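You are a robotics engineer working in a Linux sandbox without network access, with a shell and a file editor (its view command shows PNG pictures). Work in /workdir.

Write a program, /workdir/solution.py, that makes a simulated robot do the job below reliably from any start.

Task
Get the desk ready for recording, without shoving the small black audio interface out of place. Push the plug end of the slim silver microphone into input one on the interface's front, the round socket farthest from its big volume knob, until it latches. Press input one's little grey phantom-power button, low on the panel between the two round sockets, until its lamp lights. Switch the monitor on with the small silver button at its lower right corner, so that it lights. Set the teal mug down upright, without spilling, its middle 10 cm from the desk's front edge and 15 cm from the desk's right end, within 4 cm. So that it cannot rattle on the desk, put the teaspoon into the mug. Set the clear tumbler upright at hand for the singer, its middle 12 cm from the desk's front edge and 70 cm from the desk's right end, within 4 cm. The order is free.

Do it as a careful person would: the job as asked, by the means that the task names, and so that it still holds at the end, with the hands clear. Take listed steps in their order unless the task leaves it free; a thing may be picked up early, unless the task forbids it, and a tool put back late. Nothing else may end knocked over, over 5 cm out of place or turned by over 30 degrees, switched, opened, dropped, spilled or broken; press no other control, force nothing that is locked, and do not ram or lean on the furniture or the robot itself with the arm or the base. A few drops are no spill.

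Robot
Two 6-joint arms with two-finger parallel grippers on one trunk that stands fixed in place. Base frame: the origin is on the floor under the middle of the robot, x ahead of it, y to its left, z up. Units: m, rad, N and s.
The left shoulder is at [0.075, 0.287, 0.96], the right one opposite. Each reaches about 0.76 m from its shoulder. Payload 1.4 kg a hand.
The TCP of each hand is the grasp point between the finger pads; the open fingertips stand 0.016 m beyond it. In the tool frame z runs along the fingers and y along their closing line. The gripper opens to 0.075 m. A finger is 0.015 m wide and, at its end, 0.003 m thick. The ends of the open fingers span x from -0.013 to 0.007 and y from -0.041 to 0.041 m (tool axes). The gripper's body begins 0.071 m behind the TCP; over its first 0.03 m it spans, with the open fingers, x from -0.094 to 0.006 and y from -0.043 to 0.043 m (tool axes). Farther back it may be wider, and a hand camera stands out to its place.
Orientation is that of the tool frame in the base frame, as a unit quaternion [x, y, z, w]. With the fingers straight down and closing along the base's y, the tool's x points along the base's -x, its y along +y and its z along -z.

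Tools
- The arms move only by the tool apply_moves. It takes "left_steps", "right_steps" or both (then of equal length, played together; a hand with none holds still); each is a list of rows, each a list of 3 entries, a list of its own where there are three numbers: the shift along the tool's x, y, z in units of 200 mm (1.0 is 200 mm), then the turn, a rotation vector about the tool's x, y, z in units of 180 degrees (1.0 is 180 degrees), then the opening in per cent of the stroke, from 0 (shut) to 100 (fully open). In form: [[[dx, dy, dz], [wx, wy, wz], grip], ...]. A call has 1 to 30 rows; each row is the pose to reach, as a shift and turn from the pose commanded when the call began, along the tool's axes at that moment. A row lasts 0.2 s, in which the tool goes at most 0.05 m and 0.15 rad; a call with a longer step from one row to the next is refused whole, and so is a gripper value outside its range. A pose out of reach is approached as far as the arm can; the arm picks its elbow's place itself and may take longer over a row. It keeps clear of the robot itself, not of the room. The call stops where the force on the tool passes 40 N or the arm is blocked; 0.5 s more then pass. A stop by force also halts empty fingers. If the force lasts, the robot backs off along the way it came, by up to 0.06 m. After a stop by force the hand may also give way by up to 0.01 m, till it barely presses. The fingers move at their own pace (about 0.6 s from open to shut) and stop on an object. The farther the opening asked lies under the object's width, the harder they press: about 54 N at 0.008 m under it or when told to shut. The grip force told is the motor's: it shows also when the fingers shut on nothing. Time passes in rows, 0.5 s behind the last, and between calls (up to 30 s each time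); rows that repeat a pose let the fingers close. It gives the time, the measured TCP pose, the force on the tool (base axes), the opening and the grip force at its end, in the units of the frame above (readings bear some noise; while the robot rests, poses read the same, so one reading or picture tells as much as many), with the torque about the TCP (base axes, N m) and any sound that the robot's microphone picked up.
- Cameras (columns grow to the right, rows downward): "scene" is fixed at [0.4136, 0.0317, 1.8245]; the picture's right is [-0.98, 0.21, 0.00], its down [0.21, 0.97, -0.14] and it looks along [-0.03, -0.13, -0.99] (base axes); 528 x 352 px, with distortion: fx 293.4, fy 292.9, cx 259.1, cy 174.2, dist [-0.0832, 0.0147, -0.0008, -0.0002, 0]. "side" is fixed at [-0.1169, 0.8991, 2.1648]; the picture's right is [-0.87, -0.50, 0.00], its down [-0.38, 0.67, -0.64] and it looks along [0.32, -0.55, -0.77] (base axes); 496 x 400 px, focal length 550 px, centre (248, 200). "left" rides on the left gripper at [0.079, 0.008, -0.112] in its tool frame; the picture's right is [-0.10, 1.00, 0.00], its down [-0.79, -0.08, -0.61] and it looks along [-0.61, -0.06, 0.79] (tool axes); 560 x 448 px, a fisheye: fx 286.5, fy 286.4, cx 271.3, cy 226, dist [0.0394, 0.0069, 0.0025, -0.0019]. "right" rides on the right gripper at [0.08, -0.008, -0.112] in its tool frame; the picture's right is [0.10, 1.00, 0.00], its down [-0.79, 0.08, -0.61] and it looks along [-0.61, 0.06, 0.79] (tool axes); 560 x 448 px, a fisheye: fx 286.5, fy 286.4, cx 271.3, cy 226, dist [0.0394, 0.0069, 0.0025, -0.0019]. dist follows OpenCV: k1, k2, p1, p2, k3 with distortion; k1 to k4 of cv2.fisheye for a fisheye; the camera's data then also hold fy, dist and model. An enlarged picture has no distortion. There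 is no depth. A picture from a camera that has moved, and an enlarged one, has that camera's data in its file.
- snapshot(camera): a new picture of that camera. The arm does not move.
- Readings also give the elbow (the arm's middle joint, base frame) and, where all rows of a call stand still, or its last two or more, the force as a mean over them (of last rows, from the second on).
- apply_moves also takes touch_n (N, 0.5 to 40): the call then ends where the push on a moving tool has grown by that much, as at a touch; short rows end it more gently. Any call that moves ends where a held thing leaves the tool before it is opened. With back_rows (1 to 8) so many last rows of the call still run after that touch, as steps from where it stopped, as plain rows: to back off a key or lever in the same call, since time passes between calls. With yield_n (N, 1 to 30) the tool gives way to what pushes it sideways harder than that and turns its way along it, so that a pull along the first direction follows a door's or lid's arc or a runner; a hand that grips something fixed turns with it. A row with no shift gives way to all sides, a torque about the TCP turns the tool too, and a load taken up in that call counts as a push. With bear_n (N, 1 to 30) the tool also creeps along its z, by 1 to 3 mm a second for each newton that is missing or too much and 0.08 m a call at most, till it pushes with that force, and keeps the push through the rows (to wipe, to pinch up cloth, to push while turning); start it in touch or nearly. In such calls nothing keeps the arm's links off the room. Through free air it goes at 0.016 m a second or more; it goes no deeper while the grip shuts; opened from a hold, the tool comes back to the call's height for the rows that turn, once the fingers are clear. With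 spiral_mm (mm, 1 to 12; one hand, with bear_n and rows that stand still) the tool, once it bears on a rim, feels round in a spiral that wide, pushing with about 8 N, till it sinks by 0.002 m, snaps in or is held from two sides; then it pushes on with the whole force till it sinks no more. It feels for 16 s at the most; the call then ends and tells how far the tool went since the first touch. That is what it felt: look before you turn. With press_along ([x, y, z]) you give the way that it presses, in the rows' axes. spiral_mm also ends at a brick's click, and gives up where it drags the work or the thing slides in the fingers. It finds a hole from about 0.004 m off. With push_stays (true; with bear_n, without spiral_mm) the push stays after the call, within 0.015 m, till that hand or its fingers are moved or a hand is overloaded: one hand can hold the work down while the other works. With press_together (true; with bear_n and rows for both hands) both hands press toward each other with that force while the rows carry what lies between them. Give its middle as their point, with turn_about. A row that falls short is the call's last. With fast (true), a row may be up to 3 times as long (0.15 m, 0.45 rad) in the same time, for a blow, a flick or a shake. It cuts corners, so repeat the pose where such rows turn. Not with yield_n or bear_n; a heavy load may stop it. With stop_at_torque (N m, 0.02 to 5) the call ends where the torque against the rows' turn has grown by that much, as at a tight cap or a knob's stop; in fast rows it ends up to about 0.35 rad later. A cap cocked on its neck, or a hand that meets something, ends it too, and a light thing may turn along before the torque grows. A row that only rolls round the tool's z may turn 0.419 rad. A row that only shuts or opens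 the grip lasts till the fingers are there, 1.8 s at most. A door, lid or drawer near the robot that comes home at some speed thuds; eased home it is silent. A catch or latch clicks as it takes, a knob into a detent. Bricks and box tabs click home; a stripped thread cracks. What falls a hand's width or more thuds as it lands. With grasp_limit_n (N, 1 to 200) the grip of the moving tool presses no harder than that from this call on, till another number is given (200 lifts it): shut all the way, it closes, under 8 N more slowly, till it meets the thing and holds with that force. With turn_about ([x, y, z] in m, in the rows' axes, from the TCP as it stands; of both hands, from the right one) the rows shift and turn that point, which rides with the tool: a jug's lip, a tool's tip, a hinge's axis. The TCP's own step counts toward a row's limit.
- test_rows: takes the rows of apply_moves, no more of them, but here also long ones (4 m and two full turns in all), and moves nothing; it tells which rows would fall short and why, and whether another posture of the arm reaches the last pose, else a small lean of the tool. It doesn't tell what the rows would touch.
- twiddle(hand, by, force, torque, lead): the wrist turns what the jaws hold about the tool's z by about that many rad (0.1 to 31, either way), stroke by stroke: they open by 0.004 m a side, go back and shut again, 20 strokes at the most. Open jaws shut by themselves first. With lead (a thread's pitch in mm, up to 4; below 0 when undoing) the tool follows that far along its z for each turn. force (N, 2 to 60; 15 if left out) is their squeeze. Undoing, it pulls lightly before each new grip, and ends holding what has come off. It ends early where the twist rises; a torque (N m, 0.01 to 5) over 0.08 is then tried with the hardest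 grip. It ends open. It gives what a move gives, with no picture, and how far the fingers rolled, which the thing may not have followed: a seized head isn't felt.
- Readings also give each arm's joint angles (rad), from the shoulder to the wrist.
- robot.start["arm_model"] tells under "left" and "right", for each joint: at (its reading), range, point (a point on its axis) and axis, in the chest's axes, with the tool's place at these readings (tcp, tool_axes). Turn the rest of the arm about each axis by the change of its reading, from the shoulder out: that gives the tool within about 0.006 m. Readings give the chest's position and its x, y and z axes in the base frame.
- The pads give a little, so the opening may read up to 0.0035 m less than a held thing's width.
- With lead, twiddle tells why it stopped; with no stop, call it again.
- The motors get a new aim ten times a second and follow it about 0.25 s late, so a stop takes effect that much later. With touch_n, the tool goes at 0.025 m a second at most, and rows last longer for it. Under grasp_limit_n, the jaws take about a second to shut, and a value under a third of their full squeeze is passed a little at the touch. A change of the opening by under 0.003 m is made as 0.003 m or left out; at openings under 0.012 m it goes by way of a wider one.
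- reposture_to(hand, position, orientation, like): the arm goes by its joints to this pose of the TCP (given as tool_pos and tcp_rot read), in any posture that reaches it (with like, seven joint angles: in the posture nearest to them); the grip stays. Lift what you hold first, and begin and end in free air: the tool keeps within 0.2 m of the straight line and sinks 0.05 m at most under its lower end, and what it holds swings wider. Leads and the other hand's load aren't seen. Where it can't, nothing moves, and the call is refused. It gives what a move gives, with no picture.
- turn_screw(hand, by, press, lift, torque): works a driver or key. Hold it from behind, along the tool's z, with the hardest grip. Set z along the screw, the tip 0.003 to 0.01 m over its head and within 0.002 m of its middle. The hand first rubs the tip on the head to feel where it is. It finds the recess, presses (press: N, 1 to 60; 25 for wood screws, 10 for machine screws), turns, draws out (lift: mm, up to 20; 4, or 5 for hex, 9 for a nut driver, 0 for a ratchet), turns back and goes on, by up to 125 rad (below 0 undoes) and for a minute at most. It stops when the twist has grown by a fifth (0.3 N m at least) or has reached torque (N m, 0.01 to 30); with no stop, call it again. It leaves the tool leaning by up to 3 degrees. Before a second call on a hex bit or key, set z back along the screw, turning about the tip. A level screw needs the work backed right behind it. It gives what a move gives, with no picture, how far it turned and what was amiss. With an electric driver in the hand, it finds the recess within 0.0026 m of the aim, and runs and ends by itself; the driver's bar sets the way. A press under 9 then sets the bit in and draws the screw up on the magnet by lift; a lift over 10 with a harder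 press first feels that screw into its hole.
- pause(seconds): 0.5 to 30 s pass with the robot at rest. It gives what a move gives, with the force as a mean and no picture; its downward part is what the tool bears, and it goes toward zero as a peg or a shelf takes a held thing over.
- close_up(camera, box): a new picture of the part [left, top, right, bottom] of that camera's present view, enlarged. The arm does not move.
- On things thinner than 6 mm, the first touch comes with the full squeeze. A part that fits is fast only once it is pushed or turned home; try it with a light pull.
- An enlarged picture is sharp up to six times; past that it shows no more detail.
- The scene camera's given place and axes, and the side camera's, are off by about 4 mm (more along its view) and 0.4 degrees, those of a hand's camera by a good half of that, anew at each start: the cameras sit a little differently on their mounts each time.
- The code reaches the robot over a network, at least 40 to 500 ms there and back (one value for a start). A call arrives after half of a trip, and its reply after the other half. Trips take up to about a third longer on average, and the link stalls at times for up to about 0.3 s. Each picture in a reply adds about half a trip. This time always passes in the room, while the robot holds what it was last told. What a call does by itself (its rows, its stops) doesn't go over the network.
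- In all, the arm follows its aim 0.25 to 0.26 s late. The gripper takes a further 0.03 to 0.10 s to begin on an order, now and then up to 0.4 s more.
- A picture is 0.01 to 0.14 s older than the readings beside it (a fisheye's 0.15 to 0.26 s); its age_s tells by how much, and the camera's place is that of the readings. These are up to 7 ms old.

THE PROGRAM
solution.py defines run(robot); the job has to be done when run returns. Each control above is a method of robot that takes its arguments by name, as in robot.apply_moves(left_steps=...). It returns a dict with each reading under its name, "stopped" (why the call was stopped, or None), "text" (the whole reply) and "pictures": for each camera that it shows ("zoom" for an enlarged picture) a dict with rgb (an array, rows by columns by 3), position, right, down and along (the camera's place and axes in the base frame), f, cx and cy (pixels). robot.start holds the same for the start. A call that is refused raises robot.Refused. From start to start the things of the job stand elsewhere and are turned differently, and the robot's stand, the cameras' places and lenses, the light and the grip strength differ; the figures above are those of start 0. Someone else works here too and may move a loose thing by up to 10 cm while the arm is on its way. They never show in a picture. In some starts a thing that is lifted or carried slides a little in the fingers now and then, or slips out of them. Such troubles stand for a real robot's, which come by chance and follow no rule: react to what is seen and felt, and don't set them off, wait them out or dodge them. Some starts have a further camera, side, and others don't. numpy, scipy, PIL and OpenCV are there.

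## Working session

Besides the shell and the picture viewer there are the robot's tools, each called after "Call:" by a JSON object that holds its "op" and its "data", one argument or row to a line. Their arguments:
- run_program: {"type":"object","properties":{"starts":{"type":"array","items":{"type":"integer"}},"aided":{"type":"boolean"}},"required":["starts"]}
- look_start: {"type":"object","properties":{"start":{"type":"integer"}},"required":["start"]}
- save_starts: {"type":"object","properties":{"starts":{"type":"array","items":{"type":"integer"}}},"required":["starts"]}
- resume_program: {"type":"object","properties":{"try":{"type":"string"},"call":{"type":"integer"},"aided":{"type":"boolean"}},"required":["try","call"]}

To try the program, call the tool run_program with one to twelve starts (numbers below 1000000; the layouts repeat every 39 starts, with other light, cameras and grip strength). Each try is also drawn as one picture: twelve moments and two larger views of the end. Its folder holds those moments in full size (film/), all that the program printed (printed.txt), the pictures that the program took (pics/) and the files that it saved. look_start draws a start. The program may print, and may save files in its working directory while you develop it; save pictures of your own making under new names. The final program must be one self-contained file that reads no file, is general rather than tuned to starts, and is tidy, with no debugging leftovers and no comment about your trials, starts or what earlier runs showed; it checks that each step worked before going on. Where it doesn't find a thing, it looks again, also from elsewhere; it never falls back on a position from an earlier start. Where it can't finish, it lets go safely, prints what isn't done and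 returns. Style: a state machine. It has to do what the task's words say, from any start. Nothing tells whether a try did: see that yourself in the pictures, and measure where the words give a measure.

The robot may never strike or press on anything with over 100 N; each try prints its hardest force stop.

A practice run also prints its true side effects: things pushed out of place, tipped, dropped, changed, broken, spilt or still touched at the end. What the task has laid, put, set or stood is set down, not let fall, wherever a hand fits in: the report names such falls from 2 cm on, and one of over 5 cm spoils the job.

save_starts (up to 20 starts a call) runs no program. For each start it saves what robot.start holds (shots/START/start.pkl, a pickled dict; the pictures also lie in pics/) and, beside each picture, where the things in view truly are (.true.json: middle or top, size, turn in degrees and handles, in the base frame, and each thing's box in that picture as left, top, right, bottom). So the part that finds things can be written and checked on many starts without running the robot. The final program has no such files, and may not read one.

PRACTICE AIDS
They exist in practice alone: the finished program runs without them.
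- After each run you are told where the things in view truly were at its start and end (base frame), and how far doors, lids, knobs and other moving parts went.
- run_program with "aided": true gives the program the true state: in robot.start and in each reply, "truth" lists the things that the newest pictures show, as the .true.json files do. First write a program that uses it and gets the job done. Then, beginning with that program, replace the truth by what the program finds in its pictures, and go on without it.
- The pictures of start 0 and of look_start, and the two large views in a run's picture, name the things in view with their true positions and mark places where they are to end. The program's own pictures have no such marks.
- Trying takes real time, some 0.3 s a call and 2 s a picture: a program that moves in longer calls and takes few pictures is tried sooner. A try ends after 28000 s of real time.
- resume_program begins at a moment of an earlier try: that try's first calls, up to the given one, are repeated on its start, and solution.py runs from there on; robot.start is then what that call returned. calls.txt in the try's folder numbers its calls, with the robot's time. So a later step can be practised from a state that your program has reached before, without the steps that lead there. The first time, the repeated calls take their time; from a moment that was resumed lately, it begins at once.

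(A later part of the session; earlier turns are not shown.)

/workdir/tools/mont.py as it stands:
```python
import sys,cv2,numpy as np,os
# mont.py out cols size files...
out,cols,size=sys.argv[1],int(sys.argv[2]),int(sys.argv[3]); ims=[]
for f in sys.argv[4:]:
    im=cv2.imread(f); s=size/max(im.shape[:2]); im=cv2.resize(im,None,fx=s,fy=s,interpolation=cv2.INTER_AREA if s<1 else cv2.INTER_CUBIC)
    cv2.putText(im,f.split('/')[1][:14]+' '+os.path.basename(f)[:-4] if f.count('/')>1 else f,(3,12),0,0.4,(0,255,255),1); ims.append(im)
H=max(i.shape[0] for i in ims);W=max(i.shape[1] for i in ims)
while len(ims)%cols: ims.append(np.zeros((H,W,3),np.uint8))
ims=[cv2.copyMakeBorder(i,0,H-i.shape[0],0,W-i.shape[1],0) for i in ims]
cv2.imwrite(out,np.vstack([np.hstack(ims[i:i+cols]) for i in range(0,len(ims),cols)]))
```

View /workdir/runs/079_start522/film.png

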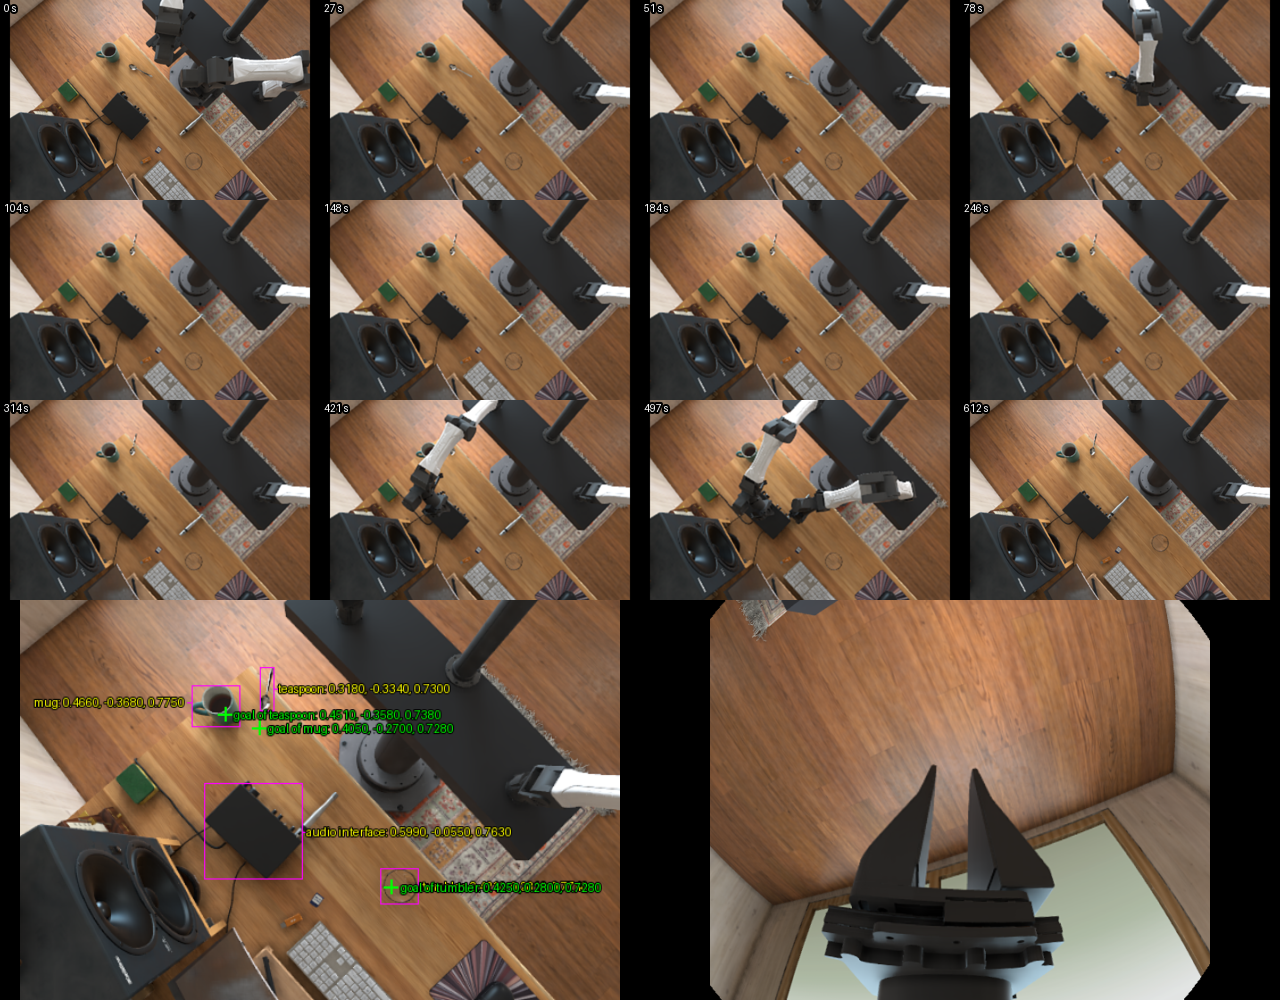

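```bash
cd /workdir && cat src/55_spoon.py src/40_desk.py; ls runs/079_start522/pics | head -80
```

```text
# ---------------------------------------------------------------- the teaspoon, pinched across its handle

SPOON_SLOPE = 66 * DEGREE


def handle_grip(along, yaw, pitch, lean):
    """The tool's pose in the spoon's axes, with the fingers' ends on the desk astride the handle."""
    R = turn(EX * lean * DEGREE) @ tool_turn(yaw, pitch * DEGREE)
    tool = Pose(SPOON.spine(along) - R @ TIP, R)
    return tool.shifted(R[:, 2] * -(tool(hand_shape(PINCH_OPENING))[:, 2].min() + SPOON.level) / R[2, 2])


def can_pinch(desk, arm, spoon, tool):
    pose = spoon @ tool
    ends = pose([[x, y, TIP[2]] for x in (-0.005, 0.005) for y in (-0.016, 0.016)])
    return (desk.margin(ends) > 0.012 and desk.hand_room(pose, PINCH_OPENING, (SPOON,)) > 0.012
            and arm.reaches(pose, pose.shifted(0.035 * EZ), pose.shifted(0.07 * EZ)))


def dipping_grip(desk, arm, spoon):
    """A grip near the handle's end, with the bowl on the camera's side, so that it can be hung into the mug."""
    for pitch, along in product((-15, -8, 0, 6), (-0.038, -0.031)):
        tool = handle_grip(along, np.pi, pitch, 0)
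        if can_pinch(desk, arm, spoon, tool):
            return tool
    return None


def dipped(mug, away, rise=0.0):
    """The spoon's pose with its bowl on the mug's bottom, or so far over it, and its handle sloping up and away.

    Its way down is slanted, so that the bowl passes the rim in the middle.
    """
    R = turn(EZ * (away + np.pi)) @ turn(EY * SPOON_SLOPE)
    tip = mug.p + (0.16 * rise - 0.015) * heading(away) + (rise - MUG.depth) * EZ
    return Pose(tip - R @ SPOON.spine(0.07), R)


def plan_dipping(rig, desk):
    """An arm, its grip, the way the handle is to point and a pose from which the mug can be seen; or None."""
    arm, mug = rig.right, desk.place(MUG)
    tool = dipping_grip(desk, arm, desk.place(SPOON))
    for swing in np.radians([0, 15, -15, 30, -30, 45, -45, 60, -60]) if tool else ():
        away = arm.outward(mug.p) + swing
        hand = dipped(mug, away) @ tool
        column = [(dipped(mug, away, rise) @ tool).shifted(-spare * heading(away))
                  for rise in (0, 0.05, 0.11) for spare in (0, 0.008)]
        if arm.reaches(*column) and desk.hand_room(hand, PINCH_OPENING, (MUG, SPOON)) > 0.01:
            for side in (0.06, -0.06):
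                lookout = Pose(mug.p + 0.09 * EZ + side * hand.R[:, 1], tool_turn(away, 12 * DEGREE))
                if arm.reaches(lookout):
                    return arm, tool, away, lookout
    return None


def plan_turning(rig, desk):
    """An arm, a grip at the spoon's middle and a pose from which the spoon can be dipped; or None."""
    spoon = desk.place(SPOON)
    tilts = sorted(product((0, -12, 12, 24, 36), (0, -9, 9, -18, 18)), key=lambda tilt: np.abs(tilt) @ [1, 2.5])
    tools = [handle_grip(along, yaw, *tilt)
             for tilt, along, yaw in product(tilts, (-0.012, 0.004, -0.028), (0.0, np.pi))]
    grips = [(arm, tool) for arm in (rig.right, rig.left) for tool in tools if can_pinch(desk, arm, spoon, tool)]

    def awkwardness(spot):
        return (flat_distance(spot.p, spoon.p) + 0.03 * spoon.gap(spot)[1]
                + 0.1 * max(abs(wrap(bearing(-spot.R[:, 0]) - rig.right.outward(spot.p))) - 1.0, 0))

    def suitable(spot):
        """Still good for dipping when the spoon ends a little off it."""
        nearby = (spot.nudged(np.r_[-0.008, 0, 0, 0, 0, yaw]) for yaw in (-0.15, 0.15))
        return (desk.margin(spot(SPOON.posts[:, :3])) > 0.025 and desk.room(SPOON, spot) > 0.035
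                and all(dipping_grip(desk, rig.right, pose) for pose in nearby))

    spots = [desk.corner @ Pose([x, y, SPOON.level], turn(EZ * yaw)) for x in (0.06, 0.09, 0.12, 0.15)
             for y in np.arange(0.10, 0.56, 0.05) for yaw in np.radians(np.arange(0, 360, 20))]
    spots = list(islice(filter(suitable, sorted(spots, key=awkwardness)), 30 if grips else 0))
    for (arm, tool), spot in product(grips, spots):
        if can_pinch(desk, arm, spot, tool):
            return arm, tool, spot
    return None


def pick_spoon(rig, desk, arm, tool):
    """Pinch the spoon and lift it a little. Gives the hand's pose at the pinch."""
    known = desk.places[SPOON]
    arm.opening = STROKE
    arm.travel((known @ tool).shifted(0.07 * EZ))
    seen = look_from_hand(rig, desk, arm, SPOON)
    arm.step_to((upright(seen, SPOON) @ tool).shifted((seen.p[2] - known.p[2] + 0.035) * EZ), speed=0.08)
    seen = look_at(rig, arm.side, SPOON, seen, 0.012)
    level, pinched = upright(seen, SPOON), SPOON.spine(tool(TIP)[0])
    hand = level.shifted(seen(pinched) - level(pinched)) @ tool
    arm.opening = PINCH_OPENING
    arm.step_to(hand.shifted(0.016 * EZ))
    arm.step_to(hand.shifted(0.008 * EZ))
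    arm.touch_down(0.024)
    note("touch", (arm.pose.p - hand.p) @ level.R * 1e3, (seen.p - known.p) * 1e3)
    arm.lean(-0.5 * EZ, arm.pose(TIP))
    arm.grip(0.0, grasp_limit_n=45)
    hand, arm.pressing = arm.pose, False
    arm.glide(arm.aim.shifted(0.022 * EZ), speed=0.04, rest=1)
    return hand


def turn_spoon(rig, desk, plan):
    arm, tool, spot = plan
    hand = pick_spoon(rig, desk, arm, tool)
    try:
        grip = look_in_hand(rig, arm, SPOON, tool.inverse())
        way = low_way(desk, arm, SPOON, tool.inverse(), desk.places[SPOON], spot)
        if way:
            arm.follow(way, speed=0.1, rest=1)
        else:
            arm.travel((spot @ tool).shifted(0.03 * EZ), grip(SPOON.posts[:, :3]), speed=0.12)
        hand, desk.places[SPOON] = spot @ tool, spot
    finally:
        if arm.holds:
            lay_down(arm, hand, 0.018)


def dip_spoon(rig, desk, plan):
    arm, tool, away, lookout = plan
    pinch, grip = pick_spoon(rig, desk, arm, tool), tool.inverse()
    try:
        grip = look_in_hand(rig, arm, SPOON, grip)
        arm.travel(lookout, grip(SPOON.posts[:, :3]), speed=0.15)
        mug = look_twice(arm, lambda: look_at(rig, arm.side, MUG, desk.places[MUG]))
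        arm.travel(dipped(mug, away, 0.11) @ grip.inverse(), grip(SPOON.posts[:, :3]), speed=0.12)
        grip = look_in_hand(rig, arm, SPOON, grip)
        for rise, speed in ((0.095, 0.05), (0.06, 0.05), (0.02, 0.05), (0.0, 0.02)):
            arm.step_to(dipped(mug, away, rise) @ grip.inverse(), speed)
        note("dip", (arm.pose.p - (dipped(mug, away) @ grip.inverse()).p) * 1e3, (mug.p - desk.places[MUG].p) * 1e3, tr("spoon"))
        if not MUG.wall_is_bare(rig.snapshot(arm.side), mug):
            raise Setback("the teaspoon has missed the mug")
    except Setback:
        if arm.holds:
            arm.travel(pinch.shifted(0.04 * EZ), grip(SPOON.posts[:, :3]), speed=0.12)
            lay_down(arm, pinch, 0.018)
        raise
    arm.grip(0.022)
    arm.glide(arm.aim.shifted(0.04 * EZ - 0.02 * arm.aim.R[:, 2]), speed=0.05)


def look_into_mug(rig, desk):
    """Whether the spoon stands in the mug; its place is noted or forgotten."""
    arm, mug = rig.right, desk.place(MUG)
    desk.places.pop(SPOON, None)
    for swing in (0.0, 0.8, -0.8, 1.4, -1.4):
        with suppress(Setback):
            look_down_on(arm, mug.p + 0.10 * EZ, swing)
            picture = rig.close_up(arm.side, mug.p, 0.085)
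            away = MUG.spoon_lean(picture, MUG.find(picture, mug, 0.035, 1))
            note("in mug", away, tr("spoon"))
            if away is not None:
                desk.places[SPOON] = dipped(mug, away)
                return True
    return False


# ---------------------------------------------------------------- the desk

GOALS = {MUG: (0.10, 0.15), TUMBLER: (0.12, 0.70)}        # from the front edge and the right end
NEAR_ENOUGH = 0.02
WITHIN_REACH = level_pose(0.44, 0.0, 0.0), (0.26, 0.52)   # an area: its middle and half sizes


class Desk:
    """Where the desk's corner and the things on it were last seen."""

    def __init__(self, corner=None, places=()):
        self.corner, self.places = corner, dict(places)
        self.offset = np.zeros(3)                 # from a thing's known place to where a hand has just found it
        self.mic_roll = 0.0                       # how far its slot leans to the right, as a hand last saw it

    def imagined(self, thing, pose):
        """The desk as it would be with a thing at another pose."""
        return Desk(self.corner, {**self.places, thing: pose})

    def place(self, thing):
        if thing not in self.places:
            raise OutOfSight(thing)
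        return self.places[thing]

    def front_part(self):
        """The area where loose things can be."""
        if self.corner is None:
            return WITHIN_REACH
        return self.corner @ Pose([0.19, 0.48, 0], np.eye(3)), (0.20, 0.48)

    def panel(self):
        return self.place(INTERFACE) @ INTERFACE.SOCKET

    def goal(self, vessel):
        return self.corner([*GOALS[vessel], vessel.level])

    def at_goal(self, vessel):
        return (self.corner is not None and vessel in self.places
                and flat_distance(self.places[vessel](vessel.middle), self.goal(vessel)) < NEAR_ENOUGH)

    def plugged(self):
        return MIC in self.places and self.places[MIC].p[2] > DESK_HEIGHT + MIC.level + 0.005

    def spoon_in_mug(self):
        return SPOON in self.places and self.places[SPOON].p[2] > DESK_HEIGHT + 0.04

    def margin(self, points):
        """How far the outermost of these points lies inside the desk's edges."""
        return float(self.corner.inverse()(np.atleast_2d(points))[:, :2].min())

    def clearance(self, points, without=(), radii=0.0):
        """The least distance from these points to the things on the desk."""
        least = 1.0
        for thing, pose in self.places.items():
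            if thing not in without:
                offsets = np.atleast_2d(points)[:, None] - pose(thing.posts[:, :3])
                beside = np.hypot(offsets[..., 0], offsets[..., 1]) - thing.posts[:, 3] - np.reshape(radii, (-1, 1))
                over = offsets[..., 2]
                outside = np.hypot(np.maximum(beside, 0), np.maximum(over, 0))
                least = min(least, np.min(outside + np.minimum(np.maximum(beside, over), 0)))
        return float(least)

    def room(self, thing, pose, without=()):
        """The least distance from a thing at a pose to the others."""
        feet = pose(thing.posts[:, :3] * [1, 1, 0] - thing.level * EZ)
        return self.clearance(feet, (thing, *without), thing.posts[:, 3])

    def hand_room(self, pose, opening, without=()):
        """The least distance from a hand to the things, and from its housing to the desk."""
        return min(self.clearance(pose(hand_shape(opening)), without), pose(HOUSING)[:, 2].min() - DESK_HEIGHT - 0.005)
000_left.json
000_left.png
000_right.json
000_right.png
000_scene.json
000_scene.png
000_side.json
000_side.png
008_zoom.json
008_zoom.png
015_zoom.json
015_zoom.png
017_zoom.json
017_zoom.png
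018_zoom.json
018_zoom.png
019_zoom.json
019_zoom.png
020_zoom.json
020_zoom.png
022_zoom.json
022_zoom.png
023_zoom.json
023_zoom.png
024_zoom.json
024_zoom.png
025_zoom.json
025_zoom.png
031_zoom.json
031_zoom.png
034_zoom.json
034_zoom.png
041_zoom.json
041_zoom.png
042_zoom.json
042_zoom.png
043_zoom.json
043_zoom.png
044_zoom.json
044_zoom.png
045_zoom.json
045_zoom.png
046_zoom.json
046_zoom.png
047_zoom.json
047_zoom.png
049_zoom.json
049_zoom.png
054_zoom.json
054_zoom.png
057_zoom.json
057_zoom.png
069_zoom.json
069_zoom.png
080_zoom.json
080_zoom.png
081_zoom.json
081_zoom.png
082_zoom.json
082_zoom.png
083_zoom.json
083_zoom.png
084_zoom.json
084_zoom.png
085_zoom.json
085_zoom.png
086_zoom.json
086_zoom.png
087_zoom.json
087_zoom.png
088_zoom.json
088_zoom.png
090_zoom.json
090_zoom.png
092_zoom.json
092_zoom.png
093_zoom.json
093_zoom.png
094_zoom.json
094_zoom.png
```

```bash
cd /workdir && grep -n "class Spoon" -A75 src/36_things.py; grep -n "def touch_down" -A28 src/20_arm.py; grep -n -B6 -A3 "passed its limit\|force" runs/079_start504/calls.txt | cut -c1-220 | head -60
```

```text
171:class Spoon(Thing):
172-    """The origin is its middle, 7 mm over the desk; x points to the bowl."""
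173-
174-    name, level, radius, yaws = "the teaspoon", 0.007, 72, np.radians(np.arange(0, 360, 4))
175-    LENGTHS = (-70, -68, -64, -55, -45, -30, 0, 15, 22, 26, 32, 40, 47, 55, 62, 67, 70)
176-    WIDTHS = (1, 3.6, 4.5, 4.6, 4.4, 4, 2.8, 2.2, 2.2, 7.5, 11.8, 14, 14.3, 13.2, 10.5, 6.5, 1)
177-    HEIGHTS = (-5, -5, -5.5, -5.8, -4.7, -2.5, 3.2, 5.5, 5, 4.5, 4, 3.5, 3, 2.5, 2, 1.7, 1.5)
178-    least_held_share, rolls = 0.2, (0.0, -0.33, 0.33)
179-    held_play = (0.005, 0.002, 0.001, 0.1, 0.1, 0.05)              # between the fingers' ends it cannot sink
180-    posts = np.array([[x, 0, 0.007, 0.006 if x < 0.03 else 0.014] for x in np.linspace(-0.065, 0.057, 11)])
181-    cue = staticmethod(greyness)
182-
183-    def plan(self, x, y):
184-        return np.abs(y) < np.interp(x, self.LENGTHS, self.WIDTHS, left=0, right=0)
185-
186-    def spine(self, lengths):
187-        """Points of its middle line at so many metres from the origin."""
188-        lengths = np.asarray(lengths, float)
189-        return np.stack([lengths, 0 * lengths, np.interp(1000 * lengths, self.LENGTHS, self.HEIGHTS) / 1000], -1)
190-
191-    def edges(self, eye):
192-        edges = []
193-        for lengths in (np.arange(-0.069, 0.02, 0.003), np.arange(0.025, 0.0695, 0.0015)):
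194-            widths = np.interp(1000 * lengths, self.LENGTHS, self.WIDTHS) / 1000
195-            edges += self.outline(lengths, widths, self.spine(lengths)[:, 2], WARMER)
196-        return edges
197-
198-    def exactly(self, picture, guess, slack):
199-        """A spoon that seems to lie under the desk's top is an overturned one. Its handle must show as steel."""
200-        form, (pose, share) = self, super().exactly(picture, guess, slack)
201-        if pose.p[2] < DESK_HEIGHT + self.level - 0.013:
202-            form = OverturnedSpoon()
203-            pose, share = Thing.exactly(form, picture, guess, slack)
204-        handle = picture.pixel(pose(form.spine(np.linspace(-0.06, 0.015, 16))))
205-        wooden = (picture.sample(handle, greyness(picture.rgb)).ravel() < 0.5) & picture.holds(handle)
206-        return pose, share * (wooden.mean() < 0.4)
207-
208-
209-class OverturnedSpoon(Spoon):
210-    """Its handle stands up, and its bowl looks slim, as it mirrors the wood all round."""
211-
212-    WIDTHS = (1, 3.6, 4.5, 4.6, 4.4, 4, 2.8, 2.2, 2.2, 5.3, 9.6, 11.8, 12.1, 11, 8.3, 4.3, 1)
213-    HEIGHTS = (11, 11, 11, 10.7, 8.9, 5.6, -2.2, -5.6, -5.5, -2.6, -2.6, -2.6, -2.6, -2.6, -2.6, -2.6, -2.6)
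214-    rolls = (0.0,)
215-
216-
217-class Microphone(Thing):
218-    """The origin is the middle of its axis; x points to the plug's end and z to the latch slot."""
219-
220-    name, level, radius, yaws = "the microphone", 0.010, 82, np.radians(np.arange(0, 360, 4))
221-    END = Pose([0.08, 0, 0], np.c_[EZ, EY, -EX])          # the plug's end: x to the slot, z along the body
222-    posts = np.array([[x, 0, 0.011, 0.011] for x in np.linspace(-0.07, 0.07, 9)])
223-    cue = staticmethod(greyness)
224-
225-    @staticmethod
226-    def plan(x, y):
227-        return np.abs(y) < np.interp(x, (-80, -38, -8, 67, 68, 80), (7, 6.6, 10, 10, 8, 8), left=0, right=0)
228-
229-    def edges(self, eye):
230-        edges, eye = [], self.END.inverse()(eye)
231-        for first, last in ((0.014, 0.031), (0.046, 0.086), (0.090, 0.116), (0.120, 0.145)):
232-            heights = np.arange(first, last, 0.002)
233-            radii = np.interp(heights, [0.088, 0.118], [0.010, 0.0066])
234-            edges += [(line, out, ANY) for line, out in flanks(eye, heights, radii)]
235-        ring = arc(0.010, bearing(eye) - 1.0, bearing(eye) + 1.0, 16)[0]
236-        edges += [(ring + 0.032 * EZ, -EZ, BRIGHTER), (ring + 0.044 * EZ, EZ, BRIGHTER)]
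237-        for side in (-1, 1):
238-            long, short = np.linspace(0.018, 0.024, 8), np.linspace(-0.002, 0.002, 5)
239-            edges.append((np.outer(long, EZ) + [0.01, side * 0.003, 0], side * EY, BRIGHTER))
240-            edges.append((np.outer(short, EY) + [0.01, 0, 0.021 + side * 0.005], side * EZ, BRIGHTER))
241-        return [(self.END(line), way @ self.END.R.T, change) for line, way, change in edges]
242-
243-    def marked(self, picture, pose):
244-        """How much darker the black band and the slot show than the steel around them."""
245-        near = bearing(self.END.inverse()(pose.inverse()(picture.pose.p)))
246-        ring = arc(0.010, near - 0.5, near + 0.5, 7)[0]
317:    def touch_down(self, depth, step=0.003):
318-        """Sink until the hand stays behind its command, as it does on something solid."""
319-        start, height = self.aim, self.pose.p[2]
320-        self.poise()
321-        for sunk in np.arange(step, depth + step, step):
322-            self.glide(start.shifted(-sunk * EZ), speed=0.03, rest=1)
323-            if self.pose.p[2] - (height - sunk) > 0.004:
324-                return
325-        raise Setback(f"the {self.side} hand felt nothing under it")
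326-
327-    @contextmanager
328-    def stretched(self):
329-        """Let the elbow go nearly straight for a while."""
330-        self.chain.low[2] = STRETCHED_BEND
331-        try:
332-            yield
333-        finally:
334-            self.chain.low[2] = LEAST_BEND
335-
336-    def grip(self, opening, **options):
337-        self.opening = opening
338-        self.play([self.aim] * 2, **options)
339-
340-    def park(self):
341-        """Wait beside the desk, out of the cameras' way, with the commanded pose known anew."""
342-        if self.aim.gap(self.rest_pose)[0] > 0.001:
343-            self.opening = max(self.opening, 0.02)
344-            self.travel(self.rest_pose)
345-            self.settle_at(self.rest_pose)
```

View /workdir/runs/079_start504/film.png

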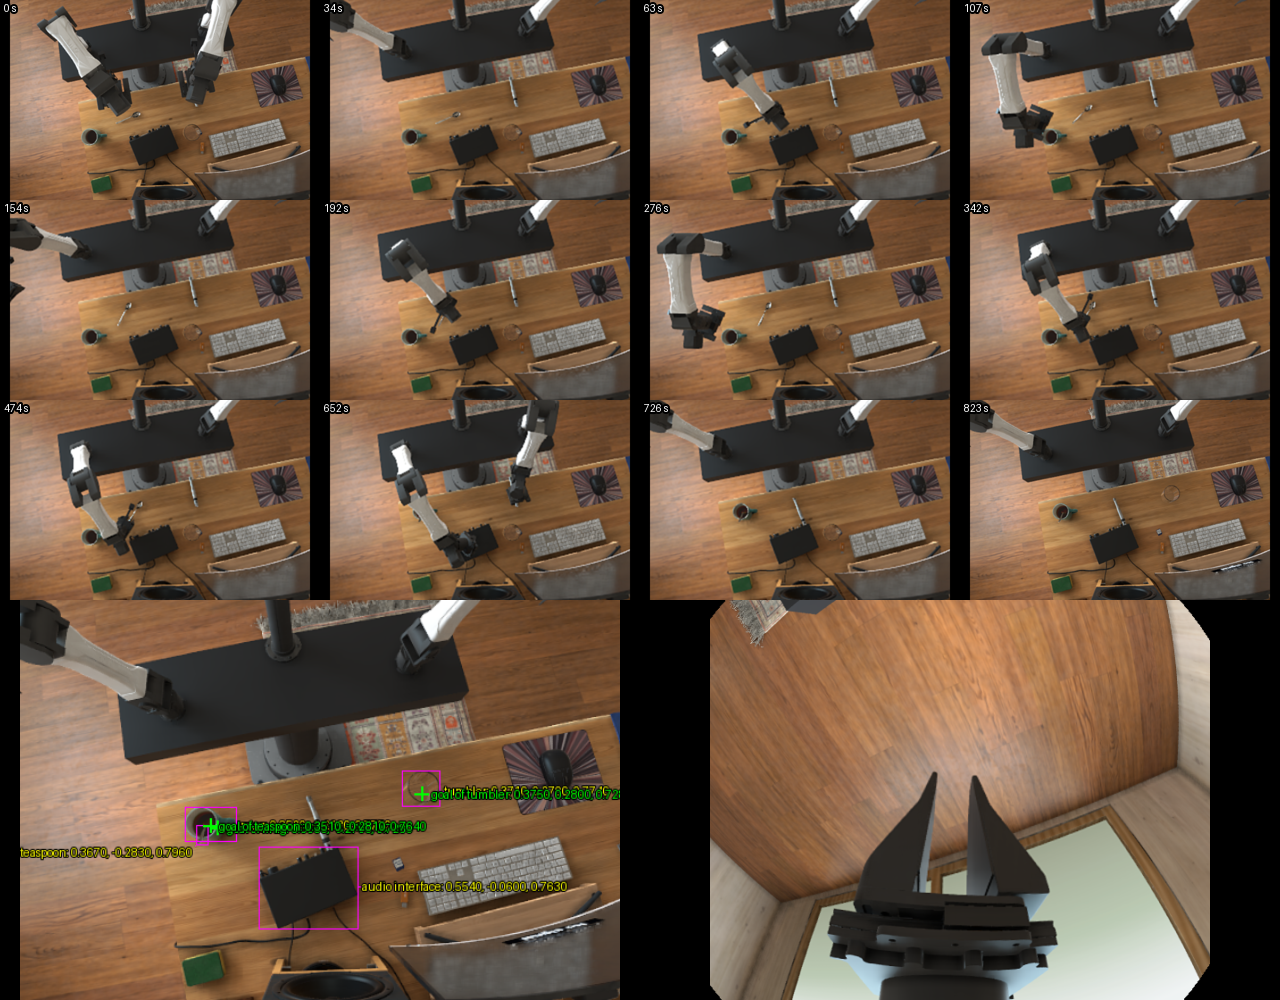

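```bash
cd /workdir && sed -n 25,175p runs/079_start504/calls.txt | cut -c1-170 | awk '{printf "%s | ", $0; if (NR%2==0) print ""}' | head -80; ls runs/079_start504/ runs/079_start504/pics | tr '\n' ' ' | cut -c1-1800
```

```text
25 46.7 s apply_moves | 26 47.0 s close_up | 
27 50.7 s apply_moves | 28 51.1 s close_up | 
29 54.1 s apply_moves | 30 55.4 s apply_moves | 
31 56.6 s apply_moves | 32 57.8 s apply_moves | 
33 59.2 s apply_moves | 34 61.0 s apply_moves | 
35 62.6 s apply_moves | 36 63.0 s close_up | 
37 65.6 s apply_moves | 38 67.0 s apply_moves | 
39 68.3 s apply_moves | 40 69.5 s apply_moves | 
41 70.8 s apply_moves | 42 72.1 s apply_moves | 
43 73.3 s apply_moves | 44 74.6 s apply_moves | 
45 76.0 s apply_moves | 46 77.2 s apply_moves | 
47 78.6 s apply_moves | 48 80.9 s apply_moves | 
49 82.9 s apply_moves | 50 89.8 s apply_moves | 
51 92.8 s apply_moves | 52 94.0 s apply_moves | 
53 95.0 s reposture_to | 54 95.3 s close_up | 
55 95.9 s close_up | 56 96.5 s close_up | 
57 97.1 s close_up | 58 98.4 s close_up | 
59 107.3 s apply_moves | 60 110.4 s apply_moves | 
61 112.1 s apply_moves | 62 112.4 s close_up | 
63 116.2 s apply_moves | 64 116.6 s close_up | 
65 119.9 s apply_moves | 66 121.2 s apply_moves | 
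67 122.4 s apply_moves | 68 123.8 s apply_moves | 
69 125.3 s apply_moves | 70 127.1 s apply_moves | 
71 128.9 s apply_moves | 72 129.2 s close_up | 
73 131.7 s apply_moves | 74 133.4 s apply_moves | 
75 134.6 s apply_moves | 76 135.9 s apply_moves | 
77 137.1 s apply_moves | 78 138.3 s apply_moves | 
79 139.7 s apply_moves | 80 141.2 s apply_moves | 
81 142.4 s apply_moves | 82 144.6 s apply_moves | 
83 146.7 s apply_moves | 84 153.6 s apply_moves | 
85 157.3 s apply_moves | 86 158.5 s apply_moves | 
87 159.6 s reposture_to | 88 159.9 s close_up | 
89 160.6 s close_up | 90 161.2 s close_up | 
91 161.7 s close_up | 92 163.0 s close_up | 
93 171.9 s apply_moves | 94 175.6 s apply_moves | 
95 177.2 s apply_moves | 96 177.6 s close_up | 
97 180.8 s apply_moves | 98 181.2 s close_up | 
99 184.5 s apply_moves | 100 185.9 s apply_moves | 
101 187.1 s apply_moves | 102 188.4 s apply_moves | 
103 189.8 s apply_moves | 104 191.6 s apply_moves | 
105 193.2 s apply_moves | 106 193.6 s close_up | 
107 195.2 s apply_moves | 108 196.9 s apply_moves | 
109 198.2 s apply_moves | 110 199.4 s apply_moves | 
111 200.6 s apply_moves | 112 202.2 s apply_moves | 
113 203.6 s apply_moves | 114 204.9 s apply_moves | 
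115 207.1 s apply_moves | 116 209.2 s apply_moves | 
117 216.1 s apply_moves | 118 219.8 s apply_moves | 
119 221.0 s apply_moves | 120 222.0 s reposture_to | 
121 222.3 s close_up | 122 222.9 s close_up | 
123 223.4 s close_up | 124 224.1 s close_up | 
125 225.2 s close_up | 126 234.1 s apply_moves | 
127 237.8 s apply_moves | 128 239.4 s apply_moves | 
129 239.8 s close_up | 130 243.1 s apply_moves | 
131 243.4 s close_up | 132 247.2 s apply_moves | 
133 248.4 s apply_moves | 134 250.7 s apply_moves | 
135 257.6 s apply_moves | 136 261.3 s apply_moves | 
137 262.5 s apply_moves | 138 263.6 s reposture_to | 
139 264.1 s close_up | 140 264.7 s close_up | 
141 265.2 s close_up | 142 265.9 s close_up | 
143 267.1 s close_up | 144 276.1 s apply_moves | 
145 279.8 s apply_moves | 146 281.5 s apply_moves | 
147 281.8 s close_up | 148 285.0 s apply_moves | 
149 285.3 s close_up | 150 289.1 s apply_moves | 
151 290.4 s apply_moves | 152 292.7 s apply_moves | 
153 299.5 s apply_moves | 154 303.1 s apply_moves | 
155 304.4 s apply_moves | 156 305.4 s reposture_to | 
157 305.7 s close_up | 158 306.3 s close_up | 
159 306.9 s close_up | 160 307.5 s close_up | 
161 308.7 s close_up | 162 315.2 s apply_moves | 
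163 316.8 s apply_moves | 164 317.1 s close_up | 
165 320.2 s apply_moves | 166 320.6 s close_up | 
167 323.7 s apply_moves | 168 325.0 s apply_moves | 
169 326.3 s apply_moves | 170 327.5 s apply_moves | 
171 328.8 s apply_moves | 172 330.0 s apply_moves | 
173 331.3 s apply_moves | 174 332.8 s apply_moves | 
175 334.6 s apply_moves | runs/079_start504/: calls.txt film film.png pics printed.txt solution.py  runs/079_start504/pics: 000_left.json 000_left.png 000_right.json 000_right.png 000_scene.json 000_scene.png 000_side.json 000_side.png 008_zoom.json 008_zoom.png 016_zoom.json 016_zoom.png 019_zoom.json 019_zoom.png 020_zoom.json 020_zoom.png 021_zoom.json 021_zoom.png 022_zoom.json 022_zoom.png 023_zoom.json 023_zoom.png 025_zoom.json 025_zoom.png 026_zoom.json 026_zoom.png 027_zoom.json 027_zoom.png 033_zoom.json 033_zoom.png 036_zoom.json 036_zoom.png 046_zoom.json 046_zoom.png 069_zoom.json 069_zoom.png 070_zoom.json 070_zoom.png 071_zoom.json 071_zoom.png 072_zoom.json 072_zoom.png 073_zoom.json 073_zoom.png 078_zoom.json 078_zoom.png 081_zoom.json 081_zoom.png 091_zoom.json 091_zoom.png 110_zoom.json 110_zoom.png 111_zoom.json 111_zoom.png 112_zoom.json 112_zoom.png 113_zoom.json 113_zoom.png 115_zoom.json 115_zoom.png 120_zoom.json 120_zoom.png 122_zoom.json 122_zoom.png 132_zoom.json 132_zoom.png 149_zoom.json 149_zoom.png 150_zoom.json 150_zoom.png 151_zoom.json 151_zoom.png 152_zoom.json 152_zoom.png 153_zoom.json 153_zoom.png 158_zoom.json 158_zoom.png 160_zoom.json 160_zoom.png 170_zoom.json 170_zoom.png 171_zoom.json 171_zoom.png 172_zoom.json 172_zoom.png 173_zoom.json 173_zoom.png 174_zoom.json 174_zoom.png 179_zoom.json 179_zoom.png 181_zoom.json 181_zoom.png 190_zoom.json 190_zoom.png 191_zoom.json 191_zoom.png 192_zoom.json 192_zoom.png 193_zoom.json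 193_zoom.png 194_zoom.json 194_zoom.png 198_zoom.json 198_zoom.png 200_zoom.json 200_zoom.png 212_zoom.json 212_zoom.png 231_zoom.json 231_zoom.png 232_zoom.json 232_zoom.png 233_zoom.json 233_zoom.png 234_zoom.json 234_zoom.png 235_zoom.json 235_zoom.png 238_zoom.json 238_zoom.png 240_zoom.json 240_zoom.png 246_zoom.json 246_zoom.p
```

```bash
cd /workdir && python3 tools/mont.py /tmp/a.png 4 400 runs/079_start504/pics/{036,046,081,091,122,132,160,181,200,212,238,240}_zoom.png
```

```text
(no output)
```

View /tmp/a.png

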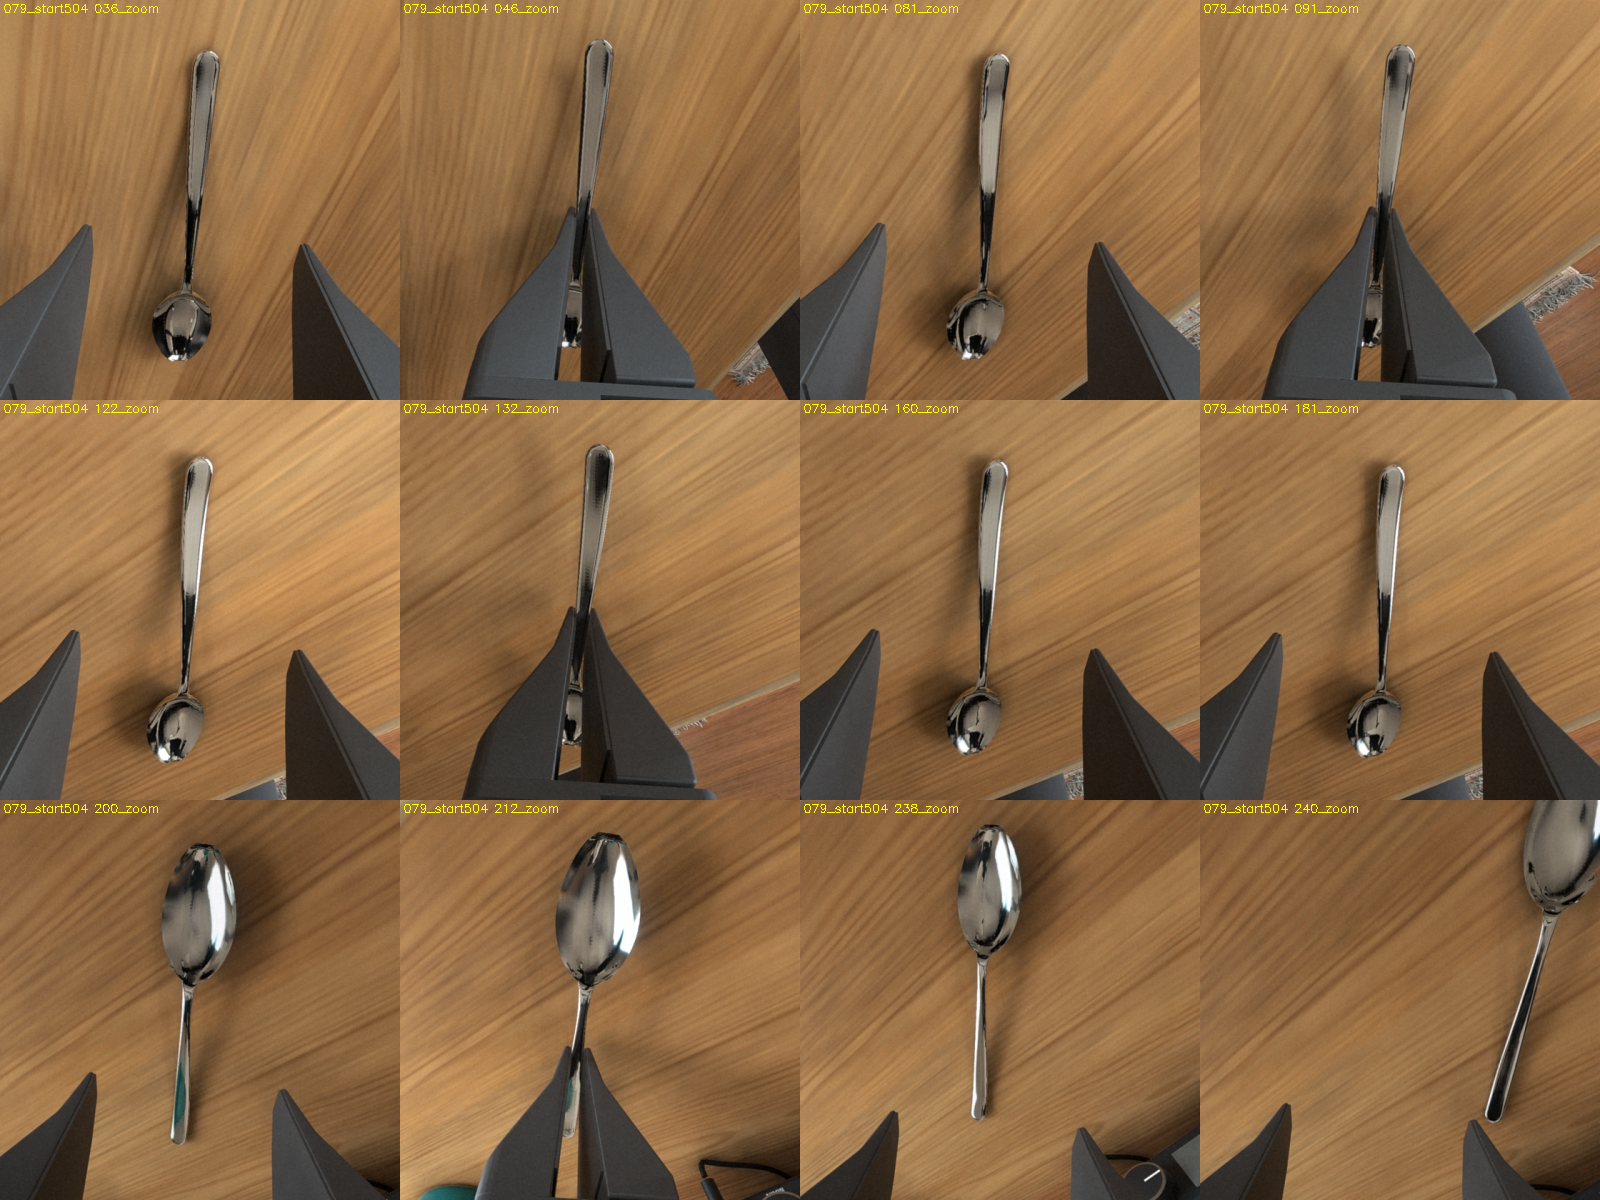

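```bash
cd /workdir && cat dev/main.py dev/logger.py tools/mk.sh; ls dev tools; cat src/45_survey.py
```

```text
def main(robot): Job(robot).run()


import pickle,inspect,traceback,time as _time
_L=None; _NOTES=[]
class _Logged:
    def __init__(s,robot): s._r=robot; s.start=robot.start; s.Refused=robot.Refused; s.log=[('start',{},robot.start)]; s.T={}; s.T.update(truth(robot.start)); s.t=0
    def __getattr__(s,name):
        f=getattr(s._r,name)
        def g(**k):
            try: r=f(**k)
            except s.Refused as e: note('REFUSED',name,str(e)[:200]); s.log.append((name,k,{'refused':str(e)})); raise
            st=[fr.function for fr in inspect.stack(0)[1:9]]
            q=dict(r); q['by']=st; s.T.update(truth(r)); s.t=r.get('time',s.t)
            if name not in('close_up','snapshot'): q.pop('pictures',None)
            s.log.append((name,k,q))
            if r.get('heard') or r.get('stopped'): note('  !',r.get('heard',''),r.get('stopped') or '',st[2:6])
            return r
        return g
def truth(r): return {t['name']:t for t in r.get('truth',[])}
np.set_printoptions(precision=3, suppress=True, linewidth=200)
D=np.radians
def true_pose(T,th):
    if th is MUG:
        t=T['mug']; h=heading(D(t['yaw'])); return Pose(np.r_[(np.array(t['centre'])-0.019*h)[:2],0.823],turn(EZ*D(t['yaw'])))
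    if th is TUMBLER: return Pose(np.r_[T['tumbler']['centre'][:2],0.82],np.eye(3))
    if th is SPOON: return Pose(T['teaspoon']['centre'],turn(EZ*D(T['teaspoon']['yaw'])))
    if th is MIC: return Pose(T['condenser microphone']['centre'],np.eye(3))
    t=T['audio interface']; return Pose(t['centre'],turn(EZ*D(t['yaw']+90)))
_N={'mug':'mug','tum':'tumbler','spoon':'teaspoon','mic':'condenser microphone','box':'audio interface'}
def tr(n):
    t=_L.T.get(_N.get(n,n)) if _L else None
    return t and f"<{n} {t.get('centre')} y{t.get('yaw')} t{t.get('tilt')}>"
def _fmt(a):
    if isinstance(a,Picture): return ''
    if isinstance(a,Thing): return a.name[4:]
    if isinstance(a,Pose): return f"{a.p.round(3)}y{np.degrees(bearing(a.R[:,0])):.0f}"
    if isinstance(a,np.ndarray): return str(a.round(1) if np.abs(a).max()>1.5 else a.round(4)).replace('  ',' ')
    if isinstance(a,float): return f"{a:.3g}"
    return str(a)
def note(*a):
    if _L is None: return
    if isinstance(a[0],str) and a[0]=='survey' and a[3] is not None:
        try: Q=true_pose(_L.T,a[2]); a=a+('err',(a[3].p-Q.p)[:2]*1e3,round(np.degrees(wrap(bearing(a[3].R[:,0])-bearing(Q.R[:,0])))))
        except KeyError: pass
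    if isinstance(a[0],str) and a[0]=='corner' and 'desk front' in _L.T: X,Y,_=_L.T['desk front']['top']; a=a+('err',(a[2].p[:2]-[X-0.13,Y-0.67])*1e3)
    _NOTES.append(f"#{len(_L.log)-1} t{_L.t:.0f} "+' '.join(map(_fmt,a)))
def run(robot):
    global _L
    _L=_Logged(robot); t0=_time.time()
    try: main(_L)
    except Exception: _NOTES.append(traceback.format_exc()); print(_NOTES[-1][-300:])
    finally:
        note('end real',_time.time()-t0,'cpu',_time.process_time())
        pickle.dump(_L.log,open('log.pkl','wb')); open('notes.txt','w').write('\n'.join(_NOTES)+'\n')
def begin(robot,things=None):
    rig=Rig(robot); desk=Desk()
    for a in rig.arms.values(): a.settle_at(a.pose)
    for a in rig.arms.values(): a.park(); calibrate(rig,a)
    survey(desk,things or (INTERFACE,MUG,TUMBLER,SPOON,MIC),fixed_views(rig))
    if 'desk front' in robot.T: X,Y,_=robot.T['desk front']['top']; note('corner err',(desk.corner.p[:2]-[X-0.13,Y-0.67])*1e3,desk.corner)
    return rig,desk
#!/bin/bash
# mk.sh dev/eN.py : builds an exploration solution.py
cd /workdir; cat src/[1-8]*.py dev/logger.py "$@" > solution.py; python3 -m py_compile solution.py
dev:
V.pkl
V2.pkl
a2.py
a3.py
a4.py
a5.py
aims.py
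b1.py
c1.py
core.py
e1.py
e10.py
e11.py
e12.py
e13.py
e14.py
e15.py
e16.py
e17.py
e18.py
e19.py
e2.py
e20.py
e21.py
e22.py
e3.py
e4.py
e5.py
e6.py
e7.py
e8.py
e9.py
e_cycle.py
e_enter.py
e_lean.py
env.py
f1.py
f2.py
f3.py
f4.py
fr.py
ft.py
ft2.py
ft3.py
h1.py
h2.py
h3.py
h4.py
h5.py
h6.py
head.txt
jl.py
lay.py
logger.py
m1.py
m2.py
m3.py
m4.py
m5.py
m6.py
m7.py
m8.py
m9.py
main.py
mon.py
mt.py
o1.py
o2.py
p0.pkl
p1.py
p2.py
p3.py
pan0.py
pan1.py
pan2.py
pm.py
pt.py
r1.py
reach.py
reach2.py
s1.py
s2.py
s3.py
t.py
x1.py
x2.py
x3.py

tools:
c.py
camsumm.py
final.py
mk.sh
mkx.py
mont.py
n.sh
pics.py
s.sh
summ.py
tags.py


# ---------------------------------------------------------------- looking at the desk

def upright(pose, thing):
    """The pose of a thing that rests on the desk, without its tilt and height errors."""
    return level_pose(*pose.p[:2], thing.level, bearing(pose.R[:, 0]))


def look_at(rig, camera, thing, pose, reach=0.035):
    """A resting thing's pose, from an enlarged picture of the place where it should be."""
    picture = rig.close_up(camera, pose(thing.posts[:, :3]), reach + thing.posts[:, 3].max())
    return thing.find(picture, pose, reach, slack=int(camera in rig.arms))


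def look_twice(arm, look, elsewhere=None):
    """What look() finds from where the hand is, or else from elsewhere: by default a little higher and aside."""
    with suppress(OutOfSight):
        return look()
    if elsewhere is None:
        here, steps = arm.pose, product((0.025, 0.01), (0.02, -0.02, 0.0))
        nearby = (here.shifted(rise * EZ + aside * here.R[:, 1]) for rise, aside in steps)
        elsewhere = next((pose for pose in nearby if arm.reaches(pose, strictly=True)), here)
    arm.follow([elsewhere], speed=0.08, rest=2)
    return look()


def look_from_hand(rig, desk, arm, thing):
    """The pose of the thing that a hand has come to take. One that is not as it was seen needs a new plan."""
    known = desk.places[thing]
    seen = look_twice(arm, lambda: look_at(rig, arm.side, thing, known))
    if len(thing.yaws) > 1 and abs(wrap(bearing(seen.R[:, 0]) - bearing(known.R[:, 0]))) > 0.25:
        raise Setback(f"{thing.name} has been turned")
    desk.offset = np.r_[np.clip((seen.p - known.p)[:2], -0.02, 0.02), 0.0]
    return seen


def realign(rig, desk):
    """Draw all known places, and the scene camera with them, halfway to where a hand last found a thing."""
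    shift, desk.offset = desk.offset / 2, np.zeros(3)
    if shift.any():
        rig.scene_error = rig.scene_error + shift
        note("realign", rig.scene_error * 1e3)
        desk.corner = desk.corner.shifted(shift)
        desk.places = {thing: pose.shifted(shift) for thing, pose in desk.places.items()}


def calibrate(rig, arm):
    """Find where the hand's camera sits, by the open fingertips; against another background if need be."""
    for swing in (0.0, 0.25, -0.25, 0.5):
        arm.opening = STROKE
        arm.glide(arm.rest_pose.nudged(np.r_[0, 0, 0, 0, 0, -arm.sign * swing]), rest=3)
        picture = rig.close_up(arm.side, arm.pose([[0.005, -0.04, 0.013], [0.005, 0.04, 0.013]]), 0.016)
        offset = camera_offset(picture, arm.pose, arm.width)
        note("cal", arm.side, swing, offset)
        if offset is not None:
            arm.mount = arm.mount.shifted(offset)
            break
    arm.glide(arm.rest_pose)


class Overview:
    """What one camera sees of the desk. Its wide pictures are taken only when they are needed."""

    def __init__(self, rig, camera):
        self.rig, self.camera, self.taken = rig, camera, []

    @property
    def pictures(self):
        if not self.taken:
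            middle, (depth, width) = WITHIN_REACH
            for y in (-0.65 * width, 0.0, 0.65 * width):
                with suppress(Setback):
                    box = [[dx, y + dy, z] for dx in (-depth, depth) for dy in (-0.23, 0.23) for z in (0, 0.09)]
                    self.taken.append(self.rig.close_up(self.camera, middle(box)))
        return self.taken

    def candidates(self, thing, area, last_seen):
        if last_seen is not None:
            yield last_seen
        tried, slack = [], int(self.camera in self.rig.arms)
        trials = [trial for picture in self.pictures for trial in thing.roughly(picture, area, slack)]
        for _, pose in sorted(trials, key=lambda trial: -trial[0]):
            if all(flat_distance(pose.p, place) > 0.02 for place in tried):
                tried.append(pose.p)
                yield pose

    def seek(self, thing, area, last_seen):
        for pose in self.candidates(thing, area, last_seen):
            with suppress(Setback):
                return upright(look_at(self.rig, self.camera, thing, pose), thing)
        return None


class HandOverview(Overview):
    """What a raised hand sees. From so far its camera errs by centimetres, so it goes near what it finds."""

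    def __init__(self, rig, arm):
        super().__init__(rig, arm.side)
        self.arm, self.lookout = arm, Pose([0.30, arm.sign * 0.2, DESK_HEIGHT + 0.30], tool_turn(0, 30 * DEGREE))

    def seek(self, thing, area, last_seen):
        self.arm.opening = STROKE
        self.arm.travel(self.lookout)
        pose = super().seek(thing, area, last_seen)
        if pose is not None and thing is not INTERFACE:
            with suppress(Setback):
                look_down_on(self.arm, [*pose.p[:2], DESK_HEIGHT + 0.16])
                pose = upright(look_at(self.rig, self.camera, thing, pose, 0.06), thing)
        return pose


def look_down_on(arm, point, swing=0.0):
    """Take the open hand to a point, turned so that its camera shows what lies under it."""
    poses = (Pose(point, tool_turn(arm.outward(point) + swing, pitch * DEGREE)) for pitch in (15, 0, 30))
    lookout = next((pose for pose in poses if arm.reaches(pose)), None)
    if lookout is None:
        raise Setback(f"the {arm.side} hand cannot get over {np.round(point, 2)}")
    arm.opening = STROKE
    arm.travel(lookout)


def fixed_views(rig):
    return [Overview(rig, camera) for camera in ("scene", "side") if camera in rig.robot.start["pictures"]]


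def hand_views(rig):
    for arm in (rig.right, rig.left):
        yield HandOverview(rig, arm)
        arm.park()


def survey(desk, things, views):
    """Find these things anew, and once the desk's corner. Gives what no view shows, which is forgotten."""
    missing = {thing: desk.places.pop(thing, None) for thing in things}
    for view in views:
        for thing, last_seen in list(missing.items()):
            pose = view.seek(thing, desk.front_part(), last_seen)
            note("survey", view.camera, thing, pose)
            if pose is not None:
                desk.places[thing] = pose
                del missing[thing]
            if thing is INTERFACE and desk.corner is None and pose is not None:
                try:
                    desk.corner = desk_corner(view.pictures, pose([-0.15, 0, 0]))
                    note("corner", view.camera, desk.corner)
                except Setback:
                    missing[INTERFACE] = pose
        if not missing:
            break
    return list(missing)
```

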